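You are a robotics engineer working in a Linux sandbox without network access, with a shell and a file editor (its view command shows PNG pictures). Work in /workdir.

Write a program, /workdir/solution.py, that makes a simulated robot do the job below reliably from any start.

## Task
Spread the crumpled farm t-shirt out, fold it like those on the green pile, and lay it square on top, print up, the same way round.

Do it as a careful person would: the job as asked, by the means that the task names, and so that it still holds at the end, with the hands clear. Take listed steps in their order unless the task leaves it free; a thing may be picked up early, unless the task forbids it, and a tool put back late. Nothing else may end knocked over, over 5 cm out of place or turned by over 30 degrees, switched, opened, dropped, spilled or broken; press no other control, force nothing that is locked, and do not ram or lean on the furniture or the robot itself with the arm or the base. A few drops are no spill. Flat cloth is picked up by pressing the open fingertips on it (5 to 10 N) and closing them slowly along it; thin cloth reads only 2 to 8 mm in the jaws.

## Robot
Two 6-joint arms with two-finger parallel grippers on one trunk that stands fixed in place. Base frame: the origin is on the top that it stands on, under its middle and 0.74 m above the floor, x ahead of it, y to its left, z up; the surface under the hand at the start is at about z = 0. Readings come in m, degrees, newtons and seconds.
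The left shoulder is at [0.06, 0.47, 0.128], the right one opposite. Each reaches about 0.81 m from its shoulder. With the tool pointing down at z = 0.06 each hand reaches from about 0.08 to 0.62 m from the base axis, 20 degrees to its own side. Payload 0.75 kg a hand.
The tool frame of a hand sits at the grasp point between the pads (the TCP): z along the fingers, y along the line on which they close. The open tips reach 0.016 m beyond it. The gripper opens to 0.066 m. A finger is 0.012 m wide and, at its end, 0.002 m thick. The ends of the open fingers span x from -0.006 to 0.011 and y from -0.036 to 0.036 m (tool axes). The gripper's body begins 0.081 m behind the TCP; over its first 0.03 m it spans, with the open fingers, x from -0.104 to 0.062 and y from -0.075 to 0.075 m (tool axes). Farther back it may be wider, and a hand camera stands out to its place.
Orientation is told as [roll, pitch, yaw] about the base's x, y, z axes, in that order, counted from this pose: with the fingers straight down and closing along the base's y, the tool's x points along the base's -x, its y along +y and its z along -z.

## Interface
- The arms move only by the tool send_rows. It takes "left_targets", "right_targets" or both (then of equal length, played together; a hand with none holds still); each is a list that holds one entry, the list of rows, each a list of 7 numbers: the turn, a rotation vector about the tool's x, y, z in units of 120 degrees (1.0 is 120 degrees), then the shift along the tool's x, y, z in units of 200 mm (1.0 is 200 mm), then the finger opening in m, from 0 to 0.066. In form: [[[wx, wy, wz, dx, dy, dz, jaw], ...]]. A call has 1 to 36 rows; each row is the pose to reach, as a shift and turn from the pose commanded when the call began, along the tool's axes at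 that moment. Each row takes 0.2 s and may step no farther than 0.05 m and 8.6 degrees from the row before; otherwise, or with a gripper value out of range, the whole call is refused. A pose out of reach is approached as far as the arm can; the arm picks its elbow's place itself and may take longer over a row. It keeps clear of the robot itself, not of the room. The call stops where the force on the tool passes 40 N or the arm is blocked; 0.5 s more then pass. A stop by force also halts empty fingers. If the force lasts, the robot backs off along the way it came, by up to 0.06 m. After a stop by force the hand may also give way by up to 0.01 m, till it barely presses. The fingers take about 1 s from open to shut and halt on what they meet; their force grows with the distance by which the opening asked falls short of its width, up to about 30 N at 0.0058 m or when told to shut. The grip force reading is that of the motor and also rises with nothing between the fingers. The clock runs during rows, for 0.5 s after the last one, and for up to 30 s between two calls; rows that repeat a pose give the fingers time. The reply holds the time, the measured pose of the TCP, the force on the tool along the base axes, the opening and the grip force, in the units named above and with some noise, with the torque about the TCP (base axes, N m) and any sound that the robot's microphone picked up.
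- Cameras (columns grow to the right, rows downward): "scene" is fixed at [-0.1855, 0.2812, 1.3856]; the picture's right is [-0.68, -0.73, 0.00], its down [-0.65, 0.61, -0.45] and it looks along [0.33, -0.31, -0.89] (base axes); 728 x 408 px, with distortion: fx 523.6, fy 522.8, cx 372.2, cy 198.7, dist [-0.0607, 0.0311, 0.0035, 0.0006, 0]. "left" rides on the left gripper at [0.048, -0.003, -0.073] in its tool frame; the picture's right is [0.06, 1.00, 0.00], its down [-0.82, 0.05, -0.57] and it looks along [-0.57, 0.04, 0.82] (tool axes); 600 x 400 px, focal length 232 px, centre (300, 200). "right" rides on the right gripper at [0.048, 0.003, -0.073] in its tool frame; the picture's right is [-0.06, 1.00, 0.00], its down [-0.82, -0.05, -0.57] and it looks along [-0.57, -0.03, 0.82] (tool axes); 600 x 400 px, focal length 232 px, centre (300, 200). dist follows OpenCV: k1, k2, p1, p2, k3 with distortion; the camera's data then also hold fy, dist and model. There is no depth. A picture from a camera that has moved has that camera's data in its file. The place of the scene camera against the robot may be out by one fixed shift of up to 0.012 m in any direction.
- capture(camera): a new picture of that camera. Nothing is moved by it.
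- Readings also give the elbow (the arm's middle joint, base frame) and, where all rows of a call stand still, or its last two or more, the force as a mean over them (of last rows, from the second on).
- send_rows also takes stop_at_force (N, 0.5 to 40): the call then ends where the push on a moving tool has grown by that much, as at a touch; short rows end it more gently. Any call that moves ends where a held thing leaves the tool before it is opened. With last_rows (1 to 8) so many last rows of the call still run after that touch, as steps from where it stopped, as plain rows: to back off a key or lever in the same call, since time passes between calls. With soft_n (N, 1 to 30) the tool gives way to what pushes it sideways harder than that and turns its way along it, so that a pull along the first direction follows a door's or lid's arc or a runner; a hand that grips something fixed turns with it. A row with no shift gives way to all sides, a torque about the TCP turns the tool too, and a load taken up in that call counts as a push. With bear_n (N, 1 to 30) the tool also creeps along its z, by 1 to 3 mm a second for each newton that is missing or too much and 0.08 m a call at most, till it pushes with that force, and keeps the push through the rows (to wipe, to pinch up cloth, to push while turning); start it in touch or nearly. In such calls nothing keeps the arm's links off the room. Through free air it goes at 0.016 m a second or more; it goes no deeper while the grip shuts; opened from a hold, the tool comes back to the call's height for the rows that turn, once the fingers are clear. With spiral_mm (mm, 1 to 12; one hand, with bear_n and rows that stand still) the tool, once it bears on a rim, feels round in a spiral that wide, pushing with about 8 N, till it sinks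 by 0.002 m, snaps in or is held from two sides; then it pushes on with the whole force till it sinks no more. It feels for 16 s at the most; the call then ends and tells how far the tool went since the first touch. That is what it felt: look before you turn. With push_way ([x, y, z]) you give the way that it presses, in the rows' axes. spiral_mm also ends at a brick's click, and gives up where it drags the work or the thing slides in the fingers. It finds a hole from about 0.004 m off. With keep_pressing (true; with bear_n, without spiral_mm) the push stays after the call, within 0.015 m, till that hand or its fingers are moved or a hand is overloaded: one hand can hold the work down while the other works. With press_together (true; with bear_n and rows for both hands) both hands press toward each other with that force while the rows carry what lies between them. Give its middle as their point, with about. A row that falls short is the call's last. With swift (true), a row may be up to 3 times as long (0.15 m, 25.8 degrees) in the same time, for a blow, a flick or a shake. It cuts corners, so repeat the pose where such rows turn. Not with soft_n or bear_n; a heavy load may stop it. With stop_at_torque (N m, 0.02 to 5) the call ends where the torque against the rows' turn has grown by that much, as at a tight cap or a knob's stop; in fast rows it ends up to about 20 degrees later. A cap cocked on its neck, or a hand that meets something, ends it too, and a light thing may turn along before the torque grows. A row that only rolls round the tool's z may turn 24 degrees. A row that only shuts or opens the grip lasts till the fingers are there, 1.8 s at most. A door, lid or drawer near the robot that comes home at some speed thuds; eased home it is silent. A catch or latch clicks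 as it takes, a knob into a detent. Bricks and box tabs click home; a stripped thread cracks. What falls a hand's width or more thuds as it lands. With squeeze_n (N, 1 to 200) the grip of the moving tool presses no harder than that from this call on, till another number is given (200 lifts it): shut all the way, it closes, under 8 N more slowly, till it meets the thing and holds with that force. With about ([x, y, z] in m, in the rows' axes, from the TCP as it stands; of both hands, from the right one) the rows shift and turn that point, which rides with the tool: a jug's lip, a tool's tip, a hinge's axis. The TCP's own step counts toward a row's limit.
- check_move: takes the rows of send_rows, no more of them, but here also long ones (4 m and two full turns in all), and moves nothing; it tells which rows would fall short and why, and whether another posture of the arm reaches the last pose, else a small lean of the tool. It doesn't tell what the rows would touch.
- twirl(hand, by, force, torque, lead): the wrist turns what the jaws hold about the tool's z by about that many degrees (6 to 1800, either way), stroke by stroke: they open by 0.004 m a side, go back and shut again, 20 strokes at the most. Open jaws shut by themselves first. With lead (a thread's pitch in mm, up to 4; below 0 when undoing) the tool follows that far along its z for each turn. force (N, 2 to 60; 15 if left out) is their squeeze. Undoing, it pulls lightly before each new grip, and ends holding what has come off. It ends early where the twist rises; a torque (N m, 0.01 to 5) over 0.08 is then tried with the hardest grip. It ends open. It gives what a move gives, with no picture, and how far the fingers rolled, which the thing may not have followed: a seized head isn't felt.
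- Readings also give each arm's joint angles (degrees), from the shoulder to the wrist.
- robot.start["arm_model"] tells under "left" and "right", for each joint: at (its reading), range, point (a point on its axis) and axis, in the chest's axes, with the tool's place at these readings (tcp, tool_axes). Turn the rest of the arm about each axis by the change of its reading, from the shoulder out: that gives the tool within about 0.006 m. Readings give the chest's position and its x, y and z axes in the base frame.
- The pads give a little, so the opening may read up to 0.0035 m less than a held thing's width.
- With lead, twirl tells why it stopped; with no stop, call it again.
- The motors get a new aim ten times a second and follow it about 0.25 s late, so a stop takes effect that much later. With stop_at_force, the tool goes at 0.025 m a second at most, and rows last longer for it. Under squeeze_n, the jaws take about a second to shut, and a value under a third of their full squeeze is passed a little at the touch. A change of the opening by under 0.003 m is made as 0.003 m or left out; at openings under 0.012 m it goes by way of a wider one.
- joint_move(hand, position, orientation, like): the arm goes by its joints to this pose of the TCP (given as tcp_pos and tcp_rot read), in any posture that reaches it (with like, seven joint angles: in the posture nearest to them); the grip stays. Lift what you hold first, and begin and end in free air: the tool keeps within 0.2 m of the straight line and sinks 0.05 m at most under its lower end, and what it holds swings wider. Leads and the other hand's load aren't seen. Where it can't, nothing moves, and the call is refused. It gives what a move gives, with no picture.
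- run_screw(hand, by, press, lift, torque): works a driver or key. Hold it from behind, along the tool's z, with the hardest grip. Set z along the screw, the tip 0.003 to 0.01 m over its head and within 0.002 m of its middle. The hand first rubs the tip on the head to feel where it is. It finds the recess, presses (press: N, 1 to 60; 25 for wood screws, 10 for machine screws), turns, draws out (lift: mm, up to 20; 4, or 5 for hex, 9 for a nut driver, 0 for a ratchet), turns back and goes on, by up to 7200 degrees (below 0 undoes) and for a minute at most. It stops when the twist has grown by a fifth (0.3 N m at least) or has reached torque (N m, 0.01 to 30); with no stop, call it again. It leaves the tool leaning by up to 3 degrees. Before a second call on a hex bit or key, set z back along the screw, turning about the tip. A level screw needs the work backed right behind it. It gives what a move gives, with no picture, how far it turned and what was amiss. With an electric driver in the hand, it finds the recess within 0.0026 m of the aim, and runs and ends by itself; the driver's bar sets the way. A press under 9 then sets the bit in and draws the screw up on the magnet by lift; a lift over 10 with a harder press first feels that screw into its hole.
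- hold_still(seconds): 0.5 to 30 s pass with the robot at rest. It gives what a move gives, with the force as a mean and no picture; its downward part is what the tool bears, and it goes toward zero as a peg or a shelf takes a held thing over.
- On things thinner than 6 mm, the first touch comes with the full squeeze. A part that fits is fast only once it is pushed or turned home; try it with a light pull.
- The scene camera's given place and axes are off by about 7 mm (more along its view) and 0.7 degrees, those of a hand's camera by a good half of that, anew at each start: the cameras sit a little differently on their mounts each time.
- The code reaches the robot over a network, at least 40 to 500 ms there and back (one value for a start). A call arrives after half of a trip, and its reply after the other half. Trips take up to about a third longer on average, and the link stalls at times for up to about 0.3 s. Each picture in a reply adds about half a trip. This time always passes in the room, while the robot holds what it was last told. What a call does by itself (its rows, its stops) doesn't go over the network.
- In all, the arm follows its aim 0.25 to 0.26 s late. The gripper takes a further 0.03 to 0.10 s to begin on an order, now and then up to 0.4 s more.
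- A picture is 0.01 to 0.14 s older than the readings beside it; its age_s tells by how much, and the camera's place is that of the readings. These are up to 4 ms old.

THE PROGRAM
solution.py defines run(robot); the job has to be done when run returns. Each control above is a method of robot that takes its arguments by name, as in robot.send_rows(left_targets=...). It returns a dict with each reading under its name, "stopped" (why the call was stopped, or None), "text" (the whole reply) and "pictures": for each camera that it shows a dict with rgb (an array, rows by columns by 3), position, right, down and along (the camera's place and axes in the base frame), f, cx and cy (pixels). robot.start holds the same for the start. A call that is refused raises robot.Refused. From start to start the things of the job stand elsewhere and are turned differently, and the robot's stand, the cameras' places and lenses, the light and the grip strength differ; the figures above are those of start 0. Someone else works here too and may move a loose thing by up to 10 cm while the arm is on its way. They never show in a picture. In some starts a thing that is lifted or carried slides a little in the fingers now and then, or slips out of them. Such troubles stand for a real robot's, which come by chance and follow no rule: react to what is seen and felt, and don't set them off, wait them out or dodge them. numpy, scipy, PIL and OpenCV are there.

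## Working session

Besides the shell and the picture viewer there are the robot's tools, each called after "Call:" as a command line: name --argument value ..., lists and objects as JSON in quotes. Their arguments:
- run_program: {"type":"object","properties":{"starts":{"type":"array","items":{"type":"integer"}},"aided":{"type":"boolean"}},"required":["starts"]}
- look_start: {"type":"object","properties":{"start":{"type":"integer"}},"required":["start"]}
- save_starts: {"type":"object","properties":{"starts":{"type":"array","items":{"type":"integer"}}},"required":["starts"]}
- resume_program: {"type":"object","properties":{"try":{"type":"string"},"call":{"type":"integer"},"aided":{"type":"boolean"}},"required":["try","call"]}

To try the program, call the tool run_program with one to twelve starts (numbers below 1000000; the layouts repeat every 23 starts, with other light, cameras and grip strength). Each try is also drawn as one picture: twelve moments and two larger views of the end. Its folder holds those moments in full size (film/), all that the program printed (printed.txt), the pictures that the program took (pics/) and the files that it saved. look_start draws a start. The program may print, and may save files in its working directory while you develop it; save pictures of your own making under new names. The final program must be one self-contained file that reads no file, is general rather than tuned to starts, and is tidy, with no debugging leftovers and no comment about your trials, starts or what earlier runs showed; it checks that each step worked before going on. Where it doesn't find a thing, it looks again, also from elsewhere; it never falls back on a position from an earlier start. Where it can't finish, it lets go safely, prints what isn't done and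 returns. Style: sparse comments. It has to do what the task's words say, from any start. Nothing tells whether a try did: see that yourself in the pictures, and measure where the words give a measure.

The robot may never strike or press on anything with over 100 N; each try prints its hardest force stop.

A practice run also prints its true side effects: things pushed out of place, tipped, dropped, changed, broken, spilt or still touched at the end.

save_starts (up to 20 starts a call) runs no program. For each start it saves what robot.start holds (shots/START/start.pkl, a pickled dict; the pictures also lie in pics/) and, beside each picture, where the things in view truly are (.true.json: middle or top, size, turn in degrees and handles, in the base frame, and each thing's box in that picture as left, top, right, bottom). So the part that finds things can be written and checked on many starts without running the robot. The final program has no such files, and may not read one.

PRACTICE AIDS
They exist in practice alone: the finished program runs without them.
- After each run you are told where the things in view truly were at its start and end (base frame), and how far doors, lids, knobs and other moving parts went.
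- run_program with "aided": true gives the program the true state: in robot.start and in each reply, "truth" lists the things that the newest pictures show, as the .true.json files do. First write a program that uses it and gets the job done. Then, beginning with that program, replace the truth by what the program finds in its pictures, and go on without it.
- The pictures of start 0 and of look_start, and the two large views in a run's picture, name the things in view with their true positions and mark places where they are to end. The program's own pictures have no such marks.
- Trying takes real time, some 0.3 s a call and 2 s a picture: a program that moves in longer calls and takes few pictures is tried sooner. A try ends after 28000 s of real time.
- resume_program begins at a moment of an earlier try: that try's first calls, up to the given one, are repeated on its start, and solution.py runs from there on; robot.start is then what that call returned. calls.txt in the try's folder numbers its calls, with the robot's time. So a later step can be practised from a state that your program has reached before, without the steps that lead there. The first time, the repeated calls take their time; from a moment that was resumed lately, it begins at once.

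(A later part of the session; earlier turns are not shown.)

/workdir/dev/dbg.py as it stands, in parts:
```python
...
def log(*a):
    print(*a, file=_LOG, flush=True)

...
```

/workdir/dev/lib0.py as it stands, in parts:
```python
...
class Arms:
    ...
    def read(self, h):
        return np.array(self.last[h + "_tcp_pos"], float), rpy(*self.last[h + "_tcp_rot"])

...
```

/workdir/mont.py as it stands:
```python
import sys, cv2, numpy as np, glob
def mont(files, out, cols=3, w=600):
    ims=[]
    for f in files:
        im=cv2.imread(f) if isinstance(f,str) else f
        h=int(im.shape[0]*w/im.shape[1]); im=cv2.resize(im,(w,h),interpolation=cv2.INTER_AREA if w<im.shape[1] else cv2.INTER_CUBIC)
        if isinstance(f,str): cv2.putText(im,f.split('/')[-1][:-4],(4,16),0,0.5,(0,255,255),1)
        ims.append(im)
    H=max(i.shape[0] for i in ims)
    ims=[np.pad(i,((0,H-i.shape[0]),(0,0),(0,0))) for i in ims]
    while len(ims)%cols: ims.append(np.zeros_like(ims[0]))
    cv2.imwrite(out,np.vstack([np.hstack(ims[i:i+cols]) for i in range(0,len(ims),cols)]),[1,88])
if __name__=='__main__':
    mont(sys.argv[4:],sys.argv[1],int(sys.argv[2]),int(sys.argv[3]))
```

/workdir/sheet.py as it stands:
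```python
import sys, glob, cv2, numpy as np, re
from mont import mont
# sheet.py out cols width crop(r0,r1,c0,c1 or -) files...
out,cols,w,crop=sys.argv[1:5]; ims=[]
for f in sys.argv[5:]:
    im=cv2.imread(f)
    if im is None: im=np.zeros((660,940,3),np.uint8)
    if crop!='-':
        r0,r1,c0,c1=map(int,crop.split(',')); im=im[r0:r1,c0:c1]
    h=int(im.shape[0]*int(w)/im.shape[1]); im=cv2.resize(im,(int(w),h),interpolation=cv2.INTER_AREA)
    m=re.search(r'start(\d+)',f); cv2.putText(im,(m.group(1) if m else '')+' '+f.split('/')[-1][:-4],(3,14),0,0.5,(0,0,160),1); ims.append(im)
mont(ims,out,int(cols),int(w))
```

Call:
run_program --starts '[0,2,3,4,5,6,9,10,13,15,17,23]' --aided true

```text
start 0: the program ran to its end; ended at 369 s after 191 calls; force stops 0; side effects: none; picture: runs/019_start0/film.png
truly, at the start (base frame, m): green farm t-shirt middle [0.224, 0.186, 0.036], its own corners (two of the hem, then the upper outer ends) [[0.203, 0.164, 0.002], [0.225, 0.214, 0.002], [0.215, 0.273, 0.001], [0.266, 0.142, 0.001]], the middle of its top edge [0.216, 0.228, 0.056], 17% lying open; castings tin middle [0.552, -0.46, 0.37], turned -82.0 degrees; castings tin middle [0.544, -0.388, 0.37], turned -83.0 degrees; castings tin middle [0.551, -0.316, 0.37], turned -94.0 degrees; castings tin middle [0.545, -0.244, 0.37], turned -99.0 degrees; worm tea bottle middle [0.548, 0.14, 0.395], turned -90.0 degrees; castings tin middle [0.551, -0.172, 0.37], turned -91.0 degrees; folded green t-shirt middle [0.153, -0.233, 0.031], turned -89.0 degrees; folded green t-shirt middle [0.151, -0.23, 0.01], turned -91.0 degrees; worm tea bottle middle [0.549, 0.08, 0.395], turned -99.0 degrees
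truly, at the end (base frame, m): green farm t-shirt middle [0.338, 0.116, 0.016], its own corners (two of the hem, then the upper outer ends) [[0.321, 0.313, 0.017], [0.312, 0.34, 0.002], [0.4, 0.159, 0.005], [0.386, 0.015, 0.007]], the middle of its top edge [0.38, 0.007, 0.025], 31% lying open; castings tin middle [0.552, -0.46, 0.37], turned -82.0 degrees; castings tin middle [0.544, -0.388, 0.37], turned -83.0 degrees; folded green t-shirt middle [0.153, -0.233, 0.031], turned -89.0 degrees; castings tin middle [0.551, -0.316, 0.37], turned -94.0 degrees; folded green t-shirt middle [0.151, -0.23, 0.01], turned -91.0 degrees; castings tin middle [0.545, -0.244, 0.37], turned -99.0 degrees; castings tin middle [0.551, -0.172, 0.37], turned -91.0 degrees

start 2: the program ran to its end; ended at 352 s after 175 calls; force stops 0; side effects: none; picture: runs/019_start2/film.png
truly, at the start (base frame, m): green farm t-shirt middle [0.21, 0.228, 0.036], its own corners (two of the hem, then the upper outer ends) [[0.186, 0.21, 0.002], [0.216, 0.257, 0.002], [0.215, 0.317, 0.001], [0.245, 0.179, 0.001]], the middle of its top edge [0.209, 0.272, 0.056], 17% lying open; castings tin middle [0.594, -0.388, 0.37], turned -83.0 degrees; folded green t-shirt middle [0.203, -0.233, 0.031], turned -89.0 degrees; folded green t-shirt middle [0.201, -0.23, 0.01], turned -91.0 degrees; worm tea bottle middle [0.598, 0.14, 0.395], turned -90.0 degrees
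truly, at the end (base frame, m): green farm t-shirt middle [0.342, 0.112, 0.015], its own corners (two of the hem, then the upper outer ends) [[0.321, 0.287, 0.03], [0.324, 0.322, 0.002], [0.399, 0.208, 0.013], [0.375, -0.007, 0.016]], the middle of its top edge [0.398, 0.029, 0.032], 32% lying open; folded green t-shirt middle [0.203, -0.233, 0.031], turned -89.0 degrees; folded green t-shirt middle [0.201, -0.23, 0.01], turned -91.0 degrees; castings tin middle [0.594, -0.388, 0.37], turned -83.0 degrees

start 3: the program ran to its end; ended at 613 s after 304 calls; force stops 0; side effects: none; picture: runs/019_start3/film.png
truly, at the start (base frame, m): green farm t-shirt middle [0.229, 0.204, 0.036], its own corners (two of the hem, then the upper outer ends) [[0.208, 0.182, 0.002], [0.231, 0.232, 0.002], [0.22, 0.291, 0.001], [0.271, 0.16, 0.001]], the middle of its top edge [0.221, 0.246, 0.056], 17% lying open; worm tea bottle middle [0.548, 0.14, 0.395], turned -90.0 degrees; castings tin middle [0.545, -0.244, 0.37], turned -99.0 degrees; worm tea bottle middle [0.549, 0.08, 0.395], turned -99.0 degrees; castings tin middle [0.551, -0.172, 0.37], turned -91.0 degrees; folded green t-shirt middle [0.153, -0.233, 0.031], turned -89.0 degrees; folded green t-shirt middle [0.151, -0.23, 0.01], turned -91.0 degrees; worm tea bottle middle [0.547, 0.02, 0.395], turned -95.0 degrees
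truly, at the end (base frame, m): green farm t-shirt middle [0.374, 0.102, 0.019], its own corners (two of the hem, then the upper outer ends) [[0.407, 0.282, 0.013], [0.385, 0.116, 0.011], [0.443, 0.081, 0.001], [0.369, 0.201, 0.001]], the middle of its top edge [0.388, 0.153, 0.038], 27% lying open; folded green t-shirt middle [0.148, -0.242, 0.031], turned -95.0 degrees; folded green t-shirt middle [0.15, -0.232, 0.01], turned -92.0 degrees; castings tin middle [0.545, -0.244, 0.37], turned -99.0 degrees; castings tin middle [0.551, -0.172, 0.37], turned -91.0 degrees

start 4: the program ran to its end; ended at 344 s after 179 calls; force stops 0; side effects: none; picture: runs/019_start4/film.png
truly, at the start (base frame, m): green farm t-shirt middle [0.274, 0.243, 0.036], its own corners (two of the hem, then the upper outer ends) [[0.255, 0.22, 0.002], [0.273, 0.272, 0.002], [0.257, 0.33, 0.001], [0.32, 0.204, 0.001]], the middle of its top edge [0.262, 0.285, 0.056], 18% lying open; castings tin middle [0.602, -0.46, 0.37], turned -82.0 degrees; castings tin middle [0.594, -0.388, 0.37], turned -83.0 degrees; castings tin middle [0.601, -0.316, 0.37], turned -94.0 degrees; castings tin middle [0.595, -0.244, 0.37], turned -99.0 degrees; folded green t-shirt middle [0.203, -0.233, 0.031], turned -89.0 degrees; folded green t-shirt middle [0.201, -0.23, 0.01], turned -91.0 degrees; castings tin middle [0.601, -0.172, 0.37], turned -91.0 degrees; worm tea bottle middle [0.597, 0.02, 0.395], turned -95.0 degrees
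truly, at the end (base frame, m): green farm t-shirt middle [0.346, 0.075, 0.015], its own corners (two of the hem, then the upper outer ends) [[0.272, 0.237, 0.032], [0.419, 0.242, 0.002], [0.361, 0.125, 0.012], [0.346, -0.031, 0.019]], the middle of its top edge [0.422, 0.019, 0.029], 35% lying open; folded green t-shirt middle [0.203, -0.233, 0.031], turned -89.0 degrees; folded green t-shirt middle [0.201, -0.23, 0.01], turned -91.0 degrees; castings tin middle [0.594, -0.388, 0.37], turned -83.0 degrees; castings tin middle [0.602, -0.46, 0.37], turned -82.0 degrees; castings tin middle [0.601, -0.316, 0.37], turned -94.0 degrees; castings tin middle [0.595, -0.244, 0.37], turned -99.0 degrees; castings tin middle [0.601, -0.172, 0.37], turned -91.0 degrees

start 5: the program ran to its end; ended at 395 s after 204 calls; force stops 0; side effects: none; picture: runs/019_start5/film.png
truly, at the start (base frame, m): green farm t-shirt middle [0.151, 0.211, 0.036], its own corners (two of the hem, then the upper outer ends) [[0.136, 0.185, 0.002], [0.146, 0.239, 0.002], [0.122, 0.294, 0.001], [0.203, 0.179, 0.001]], the middle of its top edge [0.133, 0.25, 0.056], 17% lying open; castings tin middle [0.552, -0.46, 0.37], turned -82.0 degrees; castings tin middle [0.544, -0.388, 0.37], turned -83.0 degrees; castings tin middle [0.551, -0.316, 0.37], turned -94.0 degrees; worm tea bottle middle [0.548, 0.14, 0.395], turned -90.0 degrees; castings tin middle [0.545, -0.244, 0.37], turned -99.0 degrees; worm tea bottle middle [0.549, 0.08, 0.395], turned -99.0 degrees; castings tin middle [0.551, -0.172, 0.37], turned -91.0 degrees; folded green t-shirt middle [0.153, -0.233, 0.031], turned -89.0 degrees; folded green t-shirt middle [0.151, -0.23, 0.01], turned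 -91.0 degrees; worm tea bottle middle [0.547, 0.02, 0.395], turned -95.0 degrees; worm tea bottle middle [0.546, -0.1, 0.395], turned -82.0 degrees
truly, at the end (base frame, m): green farm t-shirt middle [0.343, 0.136, 0.024], its own corners (two of the hem, then the upper outer ends) [[0.277, 0.249, 0.006], [0.342, 0.264, 0.005], [0.323, 0.201, 0.001], [0.272, 0.188, 0.04]], the middle of its top edge [0.444, 0.153, 0.002], 24% lying open; castings tin middle [0.552, -0.46, 0.37], turned -82.0 degrees; castings tin middle [0.544, -0.388, 0.37], turned -83.0 degrees; folded green t-shirt middle [0.151, -0.239, 0.031], turned -93.0 degrees; folded green t-shirt middle [0.151, -0.23, 0.01], turned -92.0 degrees; castings tin middle [0.551, -0.316, 0.37], turned -94.0 degrees; castings tin middle [0.545, -0.244, 0.37], turned -99.0 degrees; castings tin middle [0.551, -0.172, 0.37], turned -91.0 degrees

start 6: the program ran to its end; ended at 345 s after 183 calls; force stops 0; side effects: none; picture: runs/019_start6/film.png
truly, at the start (base frame, m): green farm t-shirt middle [0.189, 0.205, 0.036], its own corners (two of the hem, then the upper outer ends) [[0.182, 0.176, 0.002], [0.177, 0.231, 0.002], [0.138, 0.277, 0.001], [0.248, 0.189, 0.001]], the middle of its top edge [0.161, 0.238, 0.056], 17% lying open; castings tin middle [0.552, -0.46, 0.37], turned -82.0 degrees; castings tin middle [0.544, -0.388, 0.37], turned -83.0 degrees; castings tin middle [0.551, -0.316, 0.37], turned -94.0 degrees; worm tea bottle middle [0.548, 0.14, 0.395], turned -90.0 degrees; castings tin middle [0.545, -0.244, 0.37], turned -99.0 degrees; worm tea bottle middle [0.549, 0.08, 0.395], turned -99.0 degrees; castings tin middle [0.551, -0.172, 0.37],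 turned -91.0 degrees; folded green t-shirt middle [0.153, -0.233, 0.031], turned -89.0 degrees; worm tea bottle middle [0.547, 0.02, 0.395], turned -95.0 degrees; folded green t-shirt middle [0.151, -0.23, 0.01], turned -91.0 degrees; worm tea bottle middle [0.546, -0.1, 0.395], turned -82.0 degrees
truly, at the end (base frame, m): green farm t-shirt middle [0.343, 0.149, 0.016], its own corners (two of the hem, then the upper outer ends) [[0.284, 0.339, 0.016], [0.312, 0.346, 0.002], [0.4, 0.211, 0.015], [0.376, 0.086, 0.018]], the middle of its top edge [0.38, 0.051, 0.018], 34% lying open; castings tin middle [0.544, -0.388, 0.37], turned -83.0 degrees; castings tin middle [0.552, -0.46, 0.37], turned -82.0 degrees; folded green t-shirt middle [0.152, -0.231, 0.031], turned -89.0 degrees; castings tin middle [0.551, -0.316, 0.37], turned -94.0 degrees; folded green t-shirt middle [0.151, -0.228, 0.01], turned -91.0 degrees; castings tin middle [0.545, -0.244, 0.37], turned -99.0 degrees; castings tin middle [0.551, -0.172, 0.37], turned -91.0 degrees

start 9: the program ran to its end; ended at 375 s after 197 calls; force stops 0; side effects: none; picture: runs/019_start9/film.png
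truly, at the start (base frame, m): green farm t-shirt middle [0.2, 0.182, 0.036], its own corners (two of the hem, then the upper outer ends) [[0.184, 0.157, 0.002], [0.196, 0.211, 0.002], [0.173, 0.266, 0.001], [0.251, 0.149, 0.001]], the middle of its top edge [0.183, 0.223, 0.056], 18% lying open; castings tin middle [0.552, -0.46, 0.37], turned -82.0 degrees; castings tin middle [0.544, -0.388, 0.37], turned -83.0 degrees; castings tin middle [0.551, -0.316, 0.37], turned -94.0 degrees; castings tin middle [0.545, -0.244, 0.37], turned -99.0 degrees; worm tea bottle middle [0.548, 0.14, 0.395], turned -90.0 degrees; castings tin middle [0.551, -0.172, 0.37], turned -91.0 degrees; worm tea bottle middle [0.549, 0.08, 0.395], turned -99.0 degrees; folded green t-shirt middle [0.153, -0.233, 0.031], turned -89.0 degrees; folded green t-shirt middle [0.151, -0.23, 0.01], turned -91.0 degrees; worm tea bottle middle [0.546, -0.1, 0.395], turned -82.0 degrees
truly, at the end (base frame, m): green farm t-shirt middle [0.365, 0.093, 0.021], its own corners (two of the hem, then the upper outer ends) [[0.372, 0.235, 0.002], [0.411, 0.173, 0.009], [0.399, 0.035, 0.027], [0.344, 0.245, 0.01]], the middle of its top edge [0.284, 0.115, 0.013], 24% lying open; castings tin middle [0.552, -0.46, 0.37], turned -82.0 degrees; castings tin middle [0.544, -0.388, 0.37], turned -83.0 degrees; folded green t-shirt middle [0.149, -0.244, 0.031], turned -96.0 degrees; castings tin middle [0.551, -0.316, 0.37], turned -94.0 degrees; folded green t-shirt middle [0.151, -0.232, 0.01], turned -92.0 degrees; castings tin middle [0.545, -0.244, 0.37], turned -99.0 degrees; castings tin middle [0.551, -0.172, 0.37], turned -91.0 degrees

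start 10: the program ran to its end; ended at 331 s after 174 calls; force stops 0; side effects: none; picture: runs/019_start10/film.png
truly, at the start (base frame, m): green farm t-shirt middle [0.157, 0.212, 0.036], its own corners (two of the hem, then the upper outer ends) [[0.151, 0.182, 0.002], [0.143, 0.237, 0.002], [0.102, 0.28, 0.001], [0.216, 0.199, 0.001]], the middle of its top edge [0.127, 0.243, 0.056], 17% lying open; castings tin middle [0.552, -0.46, 0.37], turned -82.0 degrees; castings tin middle [0.544, -0.388, 0.37], turned -83.0 degrees; castings tin middle [0.551, -0.316, 0.37], turned -94.0 degrees; castings tin middle [0.545, -0.244, 0.37], turned -99.0 degrees; castings tin middle [0.551, -0.172, 0.37], turned -91.0 degrees; folded green t-shirt middle [0.153, -0.233, 0.031], turned -89.0 degrees; folded green t-shirt middle [0.151, -0.23, 0.01], turned -91.0 degrees; worm tea bottle middle [0.548, 0.14, 0.395], turned -90.0 degrees
truly, at the end (base frame, m): green farm t-shirt middle [0.338, 0.111, 0.022], its own corners (two of the hem, then the upper outer ends) [[0.309, 0.153, 0.007], [0.332, 0.139, 0.001], [0.344, 0.056, 0.001], [0.279, 0.236, 0.001]], the middle of its top edge [0.372, 0.122, 0.002], 25% lying open; castings tin middle [0.552, -0.46, 0.37], turned -82.0 degrees; castings tin middle [0.544, -0.388, 0.37], turned -83.0 degrees; folded green t-shirt middle [0.146, -0.249, 0.031], turned -98.0 degrees; castings tin middle [0.551, -0.316, 0.37], turned -94.0 degrees; folded green t-shirt middle [0.151, -0.232, 0.01], turned -92.0 degrees; castings tin middle [0.545, -0.244, 0.37], turned -99.0 degrees; castings tin middle [0.551, -0.172, 0.37], turned -91.0 degrees

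start 13: the program ran to its end; ended at 587 s after 294 calls; force stops 0; side effects: none; picture: runs/019_start13/film.png
truly, at the start (base frame, m): green farm t-shirt middle [0.206, 0.208, 0.036], its own corners (two of the hem, then the upper outer ends) [[0.192, 0.181, 0.002], [0.199, 0.236, 0.002], [0.172, 0.29, 0.001], [0.259, 0.179, 0.001]], the middle of its top edge [0.186, 0.247, 0.056], 17% lying open; castings tin middle [0.552, -0.46, 0.37], turned -82.0 degrees; castings tin middle [0.544, -0.388, 0.37], turned -83.0 degrees; castings tin middle [0.551, -0.316, 0.37], turned -94.0 degrees; castings tin middle [0.545, -0.244, 0.37], turned -99.0 degrees; castings tin middle [0.551, -0.172, 0.37], turned -91.0 degrees; folded green t-shirt middle [0.153, -0.233, 0.031], turned -89.0 degrees; folded green t-shirt middle [0.151, -0.23, 0.01], turned -91.0 degrees; worm tea bottle middle [0.55, -0.04, 0.395], turned -84.0 degrees; worm tea bottle middle [0.546, -0.1, 0.395], turned -82.0 degrees
truly, at the end (base frame, m): green farm t-shirt middle [0.229, -0.132, 0.025], its own corners (two of the hem, then the upper outer ends) [[0.339, -0.26, 0.002], [0.198, -0.336, 0.051], [0.284, -0.061, 0.001], [0.194, -0.047, 0.007]], the middle of its top edge [0.185, -0.004, 0.011], 33% lying open; castings tin middle [0.544, -0.388, 0.37], turned -83.0 degrees; castings tin middle [0.552, -0.46, 0.37], turned -82.0 degrees; folded green t-shirt middle [0.149, -0.242, 0.031], turned -95.0 degrees; folded green t-shirt middle [0.15, -0.234, 0.01], turned -93.0 degrees; castings tin middle [0.551, -0.316, 0.37], turned -94.0 degrees; castings tin middle [0.545, -0.244, 0.37], turned -99.0 degrees; castings tin middle [0.551, -0.172, 0.37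], turned -91.0 degrees

start 15: the program ran to its end; ended at 519 s after 267 calls; force stops 0; side effects: none; picture: runs/019_start15/film.png
truly, at the start (base frame, m): green farm t-shirt middle [0.135, 0.247, 0.036], its own corners (two of the hem, then the upper outer ends) [[0.122, 0.219, 0.002], [0.127, 0.274, 0.002], [0.099, 0.327, 0.001], [0.189, 0.219, 0.001]], the middle of its top edge [0.114, 0.285, 0.056], 17% lying open; castings tin middle [0.552, -0.46, 0.37], turned -82.0 degrees; castings tin middle [0.544, -0.388, 0.37], turned -83.0 degrees; castings tin middle [0.551, -0.316, 0.37], turned -94.0 degrees; castings tin middle [0.545, -0.244, 0.37], turned -99.0 degrees; worm tea bottle middle [0.548, 0.14, 0.395], turned -90.0 degrees; castings tin middle [0.551, -0.172, 0.37], turned -91.0 degrees; folded green t-shirt middle [0.153, -0.233, 0.031], turned -89.0 degrees; worm tea bottle middle [0.549, 0.08, 0.395], turned -99.0 degrees; folded green t-shirt middle [0.151, -0.23, 0.01], turned -91.0 degrees; worm tea bottle middle [0.546, -0.1, 0.395], turned -82.0 degrees
truly, at the end (base frame, m): green farm t-shirt middle [0.326, 0.066, 0.024], its own corners (two of the hem, then the upper outer ends) [[0.323, 0.138, 0.016], [0.326, 0.226, 0.005], [0.313, 0.132, 0.029], [0.31, 0.109, 0.024]], the middle of its top edge [0.334, 0.119, 0.072], 23% lying open; castings tin middle [0.544, -0.388, 0.37], turned -83.0 degrees; castings tin middle [0.552, -0.46, 0.37], turned -82.0 degrees; folded green t-shirt middle [0.153, -0.233, 0.031], turned -89.0 degrees; castings tin middle [0.551, -0.316, 0.37], turned -94.0 degrees; folded green t-shirt middle [0.151, -0.23, 0.01], turned -91.0 degrees; castings tin middle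 [0.545, -0.244, 0.37], turned -99.0 degrees; castings tin middle [0.551, -0.172, 0.37], turned -91.0 degrees

start 17: the program ran to its end; ended at 443 s after 204 calls; force stops 0; side effects: none; picture: runs/019_start17/film.png
truly, at the start (base frame, m): green farm t-shirt middle [0.225, 0.185, 0.036], its own corners (two of the hem, then the upper outer ends) [[0.211, 0.158, 0.002], [0.218, 0.213, 0.002], [0.19, 0.266, 0.001], [0.279, 0.157, 0.001]], the middle of its top edge [0.204, 0.224, 0.056], 18% lying open; worm tea bottle middle [0.548, 0.14, 0.395], turned -90.0 degrees; worm tea bottle middle [0.549, 0.08, 0.395], turned -99.0 degrees; folded green t-shirt middle [0.153, -0.233, 0.031], turned -89.0 degrees; folded green t-shirt middle [0.151, -0.23, 0.01], turned -91.0 degrees; worm tea bottle middle [0.547, 0.02, 0.395], turned -95.0 degrees; worm tea bottle middle [0.546, -0.1, 0.395], turned -82.0 degrees
truly, at the end (base frame, m): green farm t-shirt middle [0.348, 0.081, 0.023], its own corners (two of the hem, then the upper outer ends) [[0.396, 0.171, 0.004], [0.34, 0.186, 0.002], [0.382, 0.172, 0.018], [0.307, 0.094, 0.026]], the middle of its top edge [0.314, 0.119, 0.031], 22% lying open; folded green t-shirt middle [0.153, -0.233, 0.031], turned -89.0 degrees; folded green t-shirt middle [0.151, -0.23, 0.01], turned -91.0 degrees

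start 23: the program ran to its end; ended at 450 s after 212 calls; force stops 0; side effects: none; picture: runs/019_start23/film.png
truly, at the start (base frame, m): green farm t-shirt middle [0.224, 0.186, 0.036], its own corners (two of the hem, then the upper outer ends) [[0.203, 0.164, 0.002], [0.225, 0.214, 0.002], [0.215, 0.273, 0.001], [0.266, 0.142, 0.001]], the middle of its top edge [0.216, 0.228, 0.056], 17% lying open; castings tin middle [0.552, -0.46, 0.37], turned -82.0 degrees; castings tin middle [0.544, -0.388, 0.37], turned -83.0 degrees; castings tin middle [0.551, -0.316, 0.37], turned -94.0 degrees; castings tin middle [0.545, -0.244, 0.37], turned -99.0 degrees; castings tin middle [0.551, -0.172, 0.37], turned -91.0 degrees; worm tea bottle middle [0.549, 0.08, 0.395], turned -99.0 degrees; folded green t-shirt middle [0.153, -0.233, 0.031], turned -89.0 degrees; folded green t-shirt middle [0.151, -0.23, 0.01], turned -91.0 degrees; worm tea bottle middle [0.547, 0.02, 0.395], turned -95.0 degrees
truly, at the end (base frame, m): green farm t-shirt middle [0.354, 0.199, 0.016], its own corners (two of the hem, then the upper outer ends) [[0.264, 0.309, 0.002], [0.329, 0.367, 0.002], [0.401, 0.243, 0.034], [0.27, 0.17, 0.005]], the middle of its top edge [0.321, 0.062, 0.015], 43% lying open; castings tin middle [0.552, -0.46, 0.37], turned -82.0 degrees; castings tin middle [0.544, -0.388, 0.37], turned -83.0 degrees; folded green t-shirt middle [0.153, -0.233, 0.031], turned -89.0 degrees; castings tin middle [0.551, -0.316, 0.37], turned -94.0 degrees; folded green t-shirt middle [0.151, -0.23, 0.01], turned -91.0 degrees; castings tin middle [0.545, -0.244, 0.37], turned -99.0 degrees; castings tin middle [0.551, -0.172, 0.37], turned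 -91.0 degrees
```

```bash
cd /workdir && cat > res.py <<'EOF'
# res.py RUN out rows starts... ; rows like strip,packet:0,there:0,packet:-1,done
import sys,glob,cv2,numpy as np,re
run,out,rows=sys.argv[1:4]; cols=[]
CROP=dict(strip=(110,630,290,590),flat=(80,660,170,730),packet=(60,400,300,600),slid=(130,470,440,740))
for s in sys.argv[4:]:
    d=f'runs/{run}_start{s}' if ':' not in s else 'runs/%s_start%s'%tuple(s.split(':')); col=[]
    v=re.search(r'variant \d+ (.*)',open(d+'/log.txt').read()); v=re.sub(r"'\w+': |[{}']",'',v[1]) if v else ''
    for row in rows.split(','):
        n,i=(row+':-1').split(':')[:2]; r0,r1,c0,c1=CROP.get(n,(340,660,640,940))
        f=sorted(glob.glob(f'{d}/s*_{n}.jpg'),key=lambda p:int(p.split('/s')[-1].split('_')[0]))
        im=cv2.imread(f[int(i)])[r0:r1,c0:c1].copy() if len(f)>int(i) and f else np.zeros((r1-r0,c1-c0,3),np.uint8)
        col.append(cv2.resize(im,(300,im.shape[0]*300//im.shape[1]),interpolation=cv2.INTER_AREA))
    im=np.vstack(col); cv2.putText(im,s+' '+v,(3,14),0,0.5,(0,0,160),1); cols.append(im)
im=np.hstack(cols); f=min(1,1500/im.shape[1]); cv2.imwrite(out,cv2.resize(im,None,fx=f,fy=f,interpolation=cv2.INTER_AREA))
EOF
python3 res.py 019 v/a.jpg strip,packet:0,there:0,packet:1,done 0 2 3 4 5 6; python3 res.py 019 v/b.jpg strip,packet:0,there:0,packet:1,done 9 10 13 15 17 23
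```

```text
(no output)
```

View /workdir/v/a.jpg

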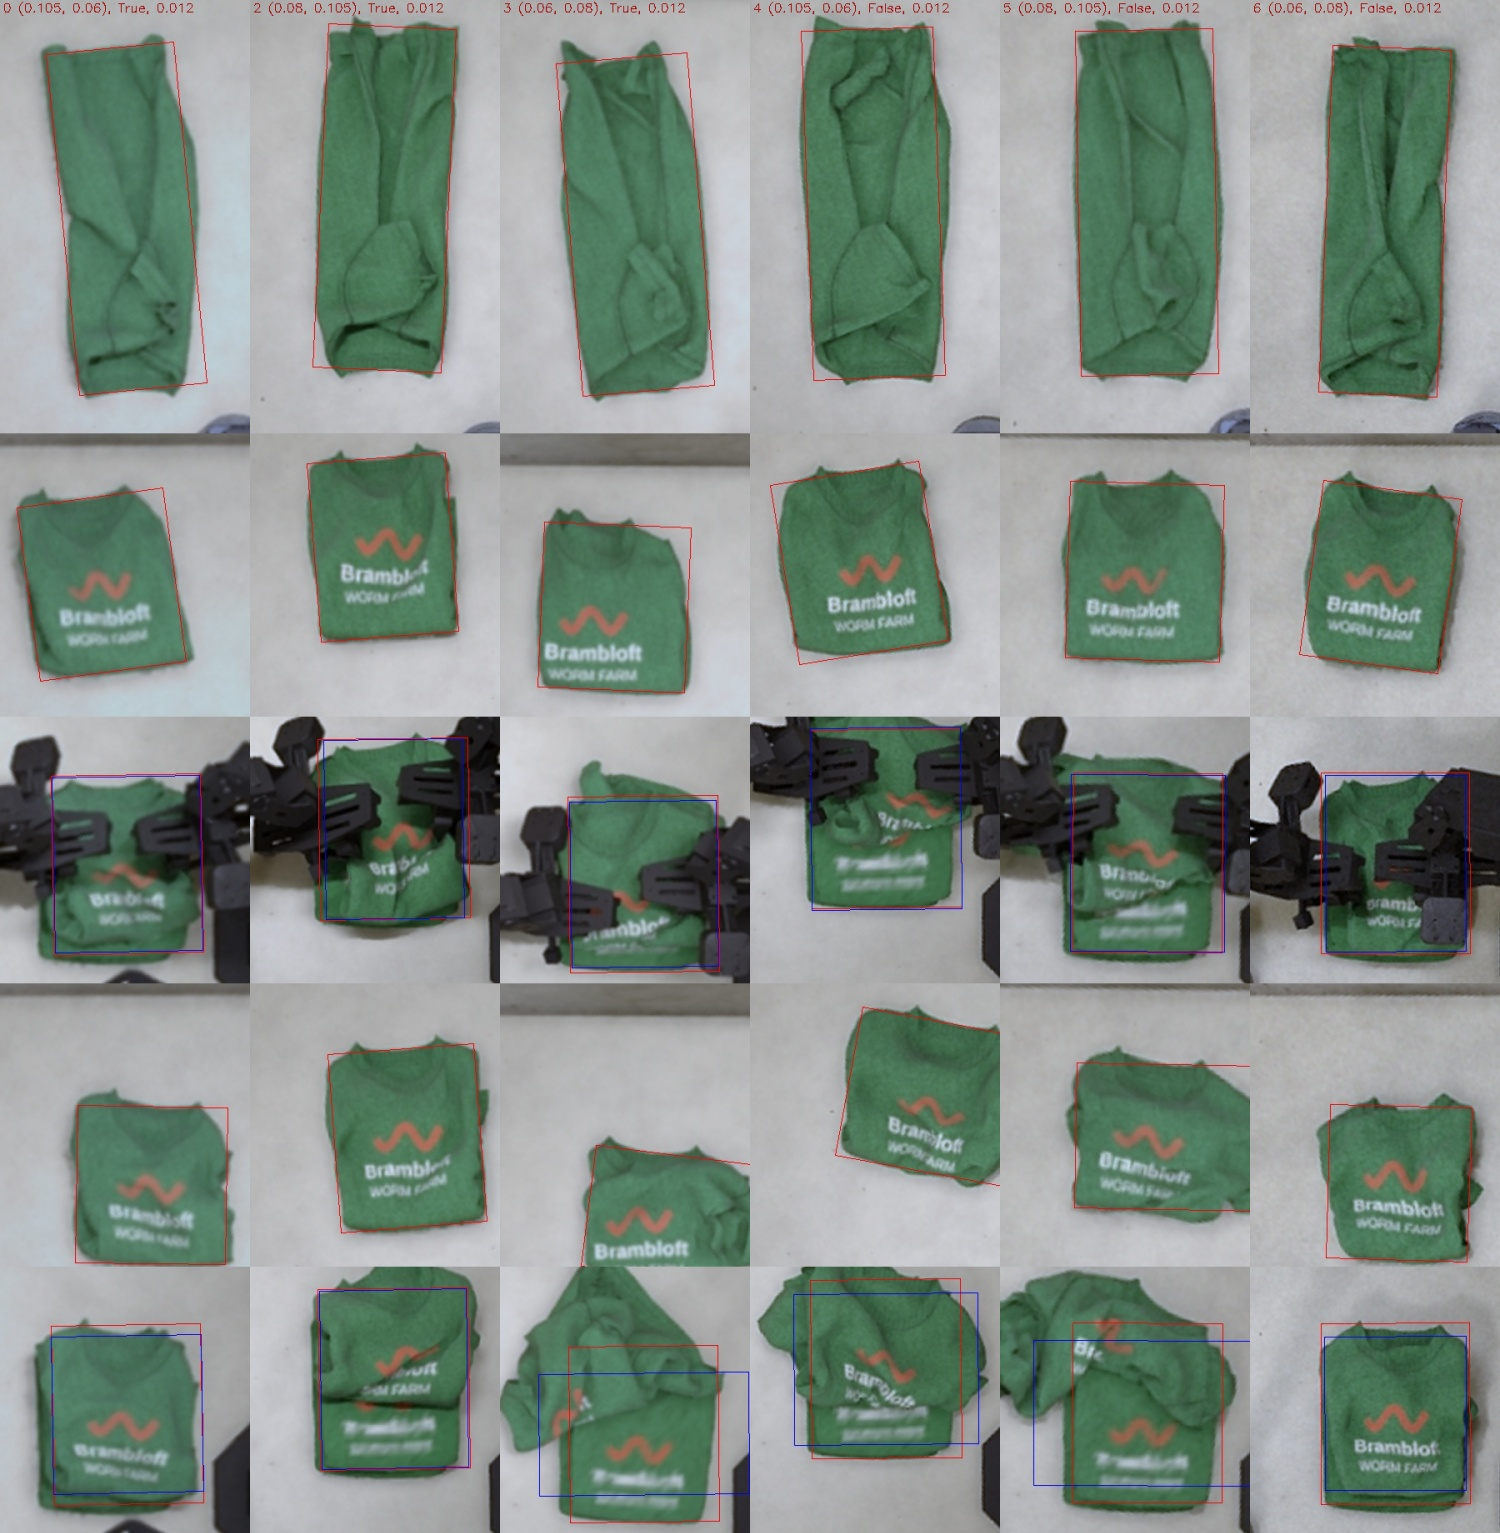

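View /workdir/v/b.jpg

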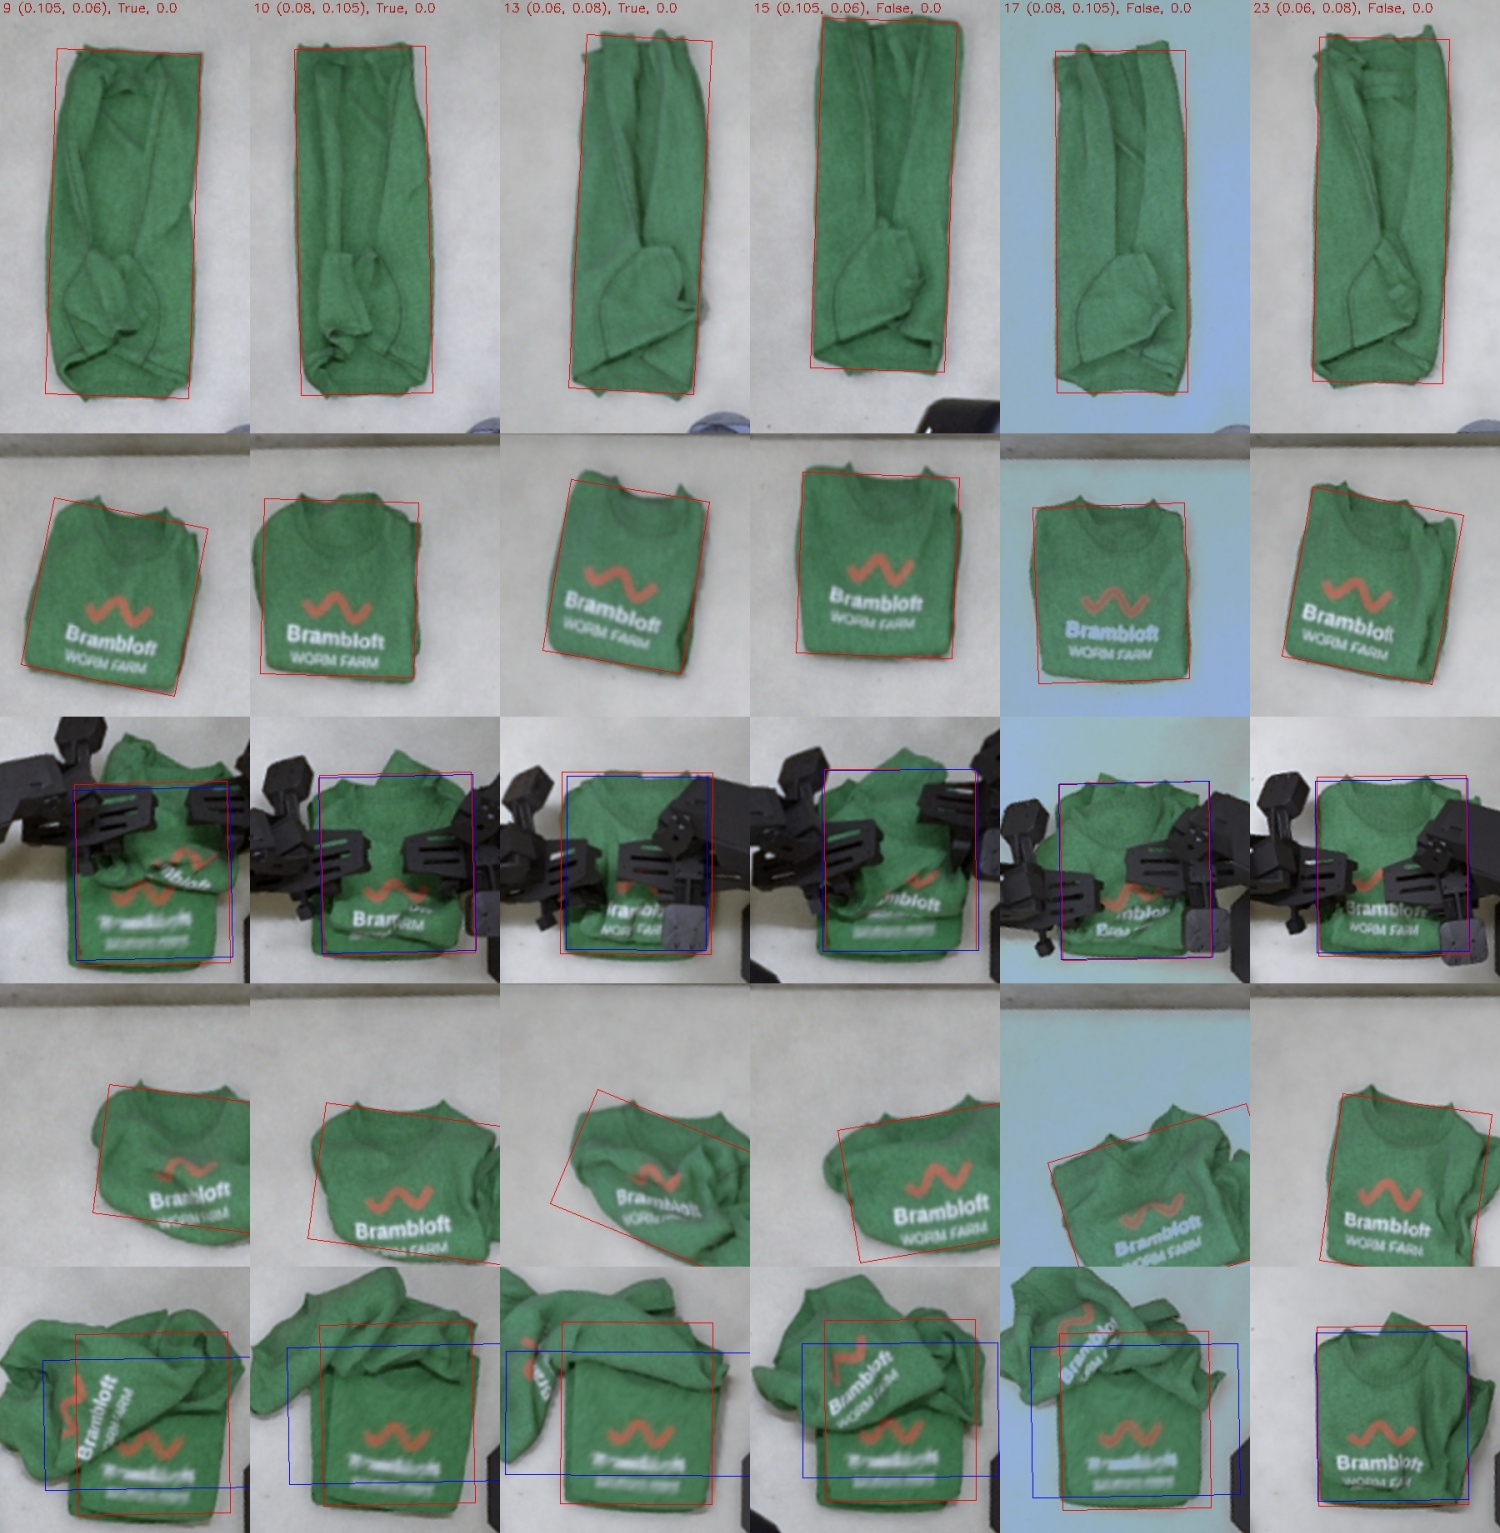

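```bash
cd /workdir && for s in 0 2 3 4 5 6 9 10 13 15 17 23; do echo "== $s"; grep -E "^PACKET|^PILE|HELD|SEEN" runs/019_start$s/log.txt | awk '/^PACKET/{n++} n==1' | cut -c1-100 | sed 's/\[array.*//; s/  */ /g' | tr '\n' ';' | sed 's/SEEN//g; s/hold[^;]*;/;/g'; echo; done; f(){ ls runs/019_start$1/s*_$2.jpg | head -1; }; python3 sheet.py v/a.jpg 4 420 130,660,420,940 $(for s in 6 23 5; do for n in slid air short near; do f $s $n; done; done)
```

```text
== 0
PACKET [0.42 0.159] 7.7 [0.21 0.176] -0.107 0.106;PILE [ 0.145 -0.212] 1.1 [0.215 0.179] print [ 0.002 0.001 -6. ] 0.94 gap 0.105; HELD 0.137 {'left': -1, 'right': 20} [0.0072, 0.0029];  slid [ 0.004 -0.006 1. ] 0.85 ;  short [ 0.017 -0.011 7. ] 0.87 ;  near [0.008 0.004 1. ] 0.82 ;  there [0.007 0.005 2. ] 0.8 ;
== 2
PACKET [0.465 0.121] 4.3 [0.214 0.166] -0.108 0.109;PILE [ 0.187 -0.232] 0.7 [0.216 0.18 ] print [ 0.006 -0.01 -5. ] 0.89 gap 0.08; HELD 0.129 {'left': -1, 'right': 27} [0.0062, 0.0056];  slid [-0.006 0.008 10. ] 0.73 ;  short [ 0.011 -0.003 -13. ] 0.75 ;  near [0. 0. 0.] 0.74 ;  there [-0.003 -0.006 4. ] 0.71 ;
== 3
PACKET [0.393 0.143] -2.3 [0.199 0.176] -0.1 0.1;PILE [ 0.121 -0.232] 0.7 [0.212 0.179] print [-0.009 0.021 0. ] 0.96 gap 0.06; HELD 0.143 {'left': -2, 'right': 7} [0.0035, 0.0049];  slid [-0.008 -0.003 -4. ] 0.8 ;  short [-0.019 -0.013 -2. ] 0.64 ;  near [0.03 0.002 4. ] 0.63 ;  there [0.009 0.006 4. ] 0.69 ;
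== 4
PACKET [0.446 0.15 ] 9.3 [0.218 0.181] -0.11 0.111;PILE [ 0.199 -0.223] 0.6 [0.214 0.18 ] print [-0.003 -0.016 -6. ] 0.93 gap 0.105; HELD 0.145 {'left': -1, 'right': 23} [0.0066, 0.0036];  slid [0.001 0. 3. ] 0.83 ;  short [-0.027 0.023 6. ] 0.85 ;  near [-0.007 0.022 5. ] 0.81 ;  there [0.001 0.022 5. ] 0.86 ;
== 5
PACKET [0.436 0.107] -1.6 [0.212 0.185] -0.108 0.111;PILE [ 0.146 -0.236] -0.3 [0.215 0.18 ] print [-0.004 0.011 -2. ] 0.93 gap 0.08; HELD 0.147 {'left': 0, 'right': 6} [0.0055, 0.0021];  slid [-0.007 0.007 4. ] 0.91 ;  short [-0.031 0. 4. ] 0.73 ;  near [-0.011 -0.002 3. ] 0.75 ;  there [-0.003 -0.002 3. ] 0.72 ;
== 6
PACKET [0.43 0.124] -7.9 [0.211 0.168] -0.107 0.108;PILE [ 0.146 -0.234] 0.2 [0.217 0.179] print [ 0.001 -0.01 -4. ] 0.95 gap 0.06; HELD 0.128 {'left': -1, 'right': 3} [0.0067, 0.0052];  slid [-0.003 -0.011 -5. ] 0.68 ;  short [ 0.002 -0. 0. ] 0.65 ;  near [0.001 0.001 4. ] 0.66 ;  there [ 0.003 -0.003 4. ] 0.66 ;
== 9
PACKET [0.406 0.143] -11.4 [0.204 0.188] -0.104 0.108;PILE [ 0.134 -0.242] 1.2 [0.218 0.182] print [-0.012 -0.012 -1. ] 0.95 gap 0.105; HELD 0.14 {'left': 3, 'right': 10} [0.0042, 0.0031];  slid [0.001 0.003 3. ] 0.9 ;  short [-0.022 0.023 1. ] 0.93 ;  near [-0.002 0.023 1. ] 0.91 ;  there [0.006 0.023 1. ] 0.91 ;
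== 10
PACKET [0.416 0.174] -1.6 [0.21 0.185] -0.106 0.112;PILE [ 0.145 -0.236] 1.2 [0.217 0.182] print [-0.018 -0.004 -6. ] 0.95 gap 0.08; HELD 0.135 {'left': -2, 'right': 27} [0.004, 0.0044];  slid [0.002 0.001 3. ] 0.82 ;  short [ 0.01 -0.02 -2. ] 0.71 ;  near [0. 0.005 1. ] 0.74 ;  there [-0. -0.002 -2. ] 0.72 ;
== 13
PACKET [0.43 0.129] -9.4 [0.208 0.169] -0.105 0.107;PILE [ 0.146 -0.223] -0.4 [0.218 0.181] print [ -0.003 -0.007 -10. ] 0.95 gap 0.06; HELD 0.123 {'left': -1, 'right': 3} [0.0033, 0.0037];  slid [-0.009 -0.008 -5. ] 0.62 ;  short [-0.001 -0.004 3. ] 0.69 ;  near [ 0.002 -0.004 -5. ] 0.68 ;  there [-0.001 0.014 10. ] 0.67 ;
== 15
PACKET [0.443 0.128] -2.3 [0.217 0.187] -0.111 0.108;PILE [ 0.15 -0.239] 0.2 [0.217 0.181] print [-0.005 -0.008 -5. ] 0.95 gap 0.105; HELD 0.141 {'left': -1, 'right': 19} [0.0032, 0.0038];  slid [-0.002 0.009 -4. ] 0.93 ;  short [ 0.018 -0.003 -3. ] 0.81 ;  near [ 0.006 0. -8. ] 0.72 ;  there [-0.004 0.018 8. ] 0.61 ;
== 17
PACKET [0.41 0.147] 1.9 [0.211 0.182] -0.108 0.108;PILE [ 0.137 -0.222] 1.0 [0.212 0.178] print [-0.003 -0.009 -8. ] 0.95 gap 0.08; HELD 0.131 {'left': 0, 'right': 14} [0.0036, 0.007];  slid [0. 0.005 1. ] 0.78 ;  short [ 0.021 -0.011 -5. ] 0.64 ;  near [ 0.009 -0.014 -13. ] 0.58 ;  there [ 0.002 -0.006 -4. ] 0.58 ;
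== 23
PACKET [0.419 0.134] -10.5 [0.206 0.183] -0.105 0.104;PILE [ 0.143 -0.23 ] 0.6 [0.215 0.18 ] print [-0.005 0.006 -7. ] 0.96 gap 0.06; HELD 0.137 {'left': -1, 'right': 3} [0.004, 0.0042];  slid [-0.005 0.007 3. ] 0.79 ;  short [ 0.012 -0.008 3. ] 0.79 ;  near [ 0.002 -0. 0. ] 0.78 ;  there [ 0.006 -0.001 4. ] 0.75 ;
```

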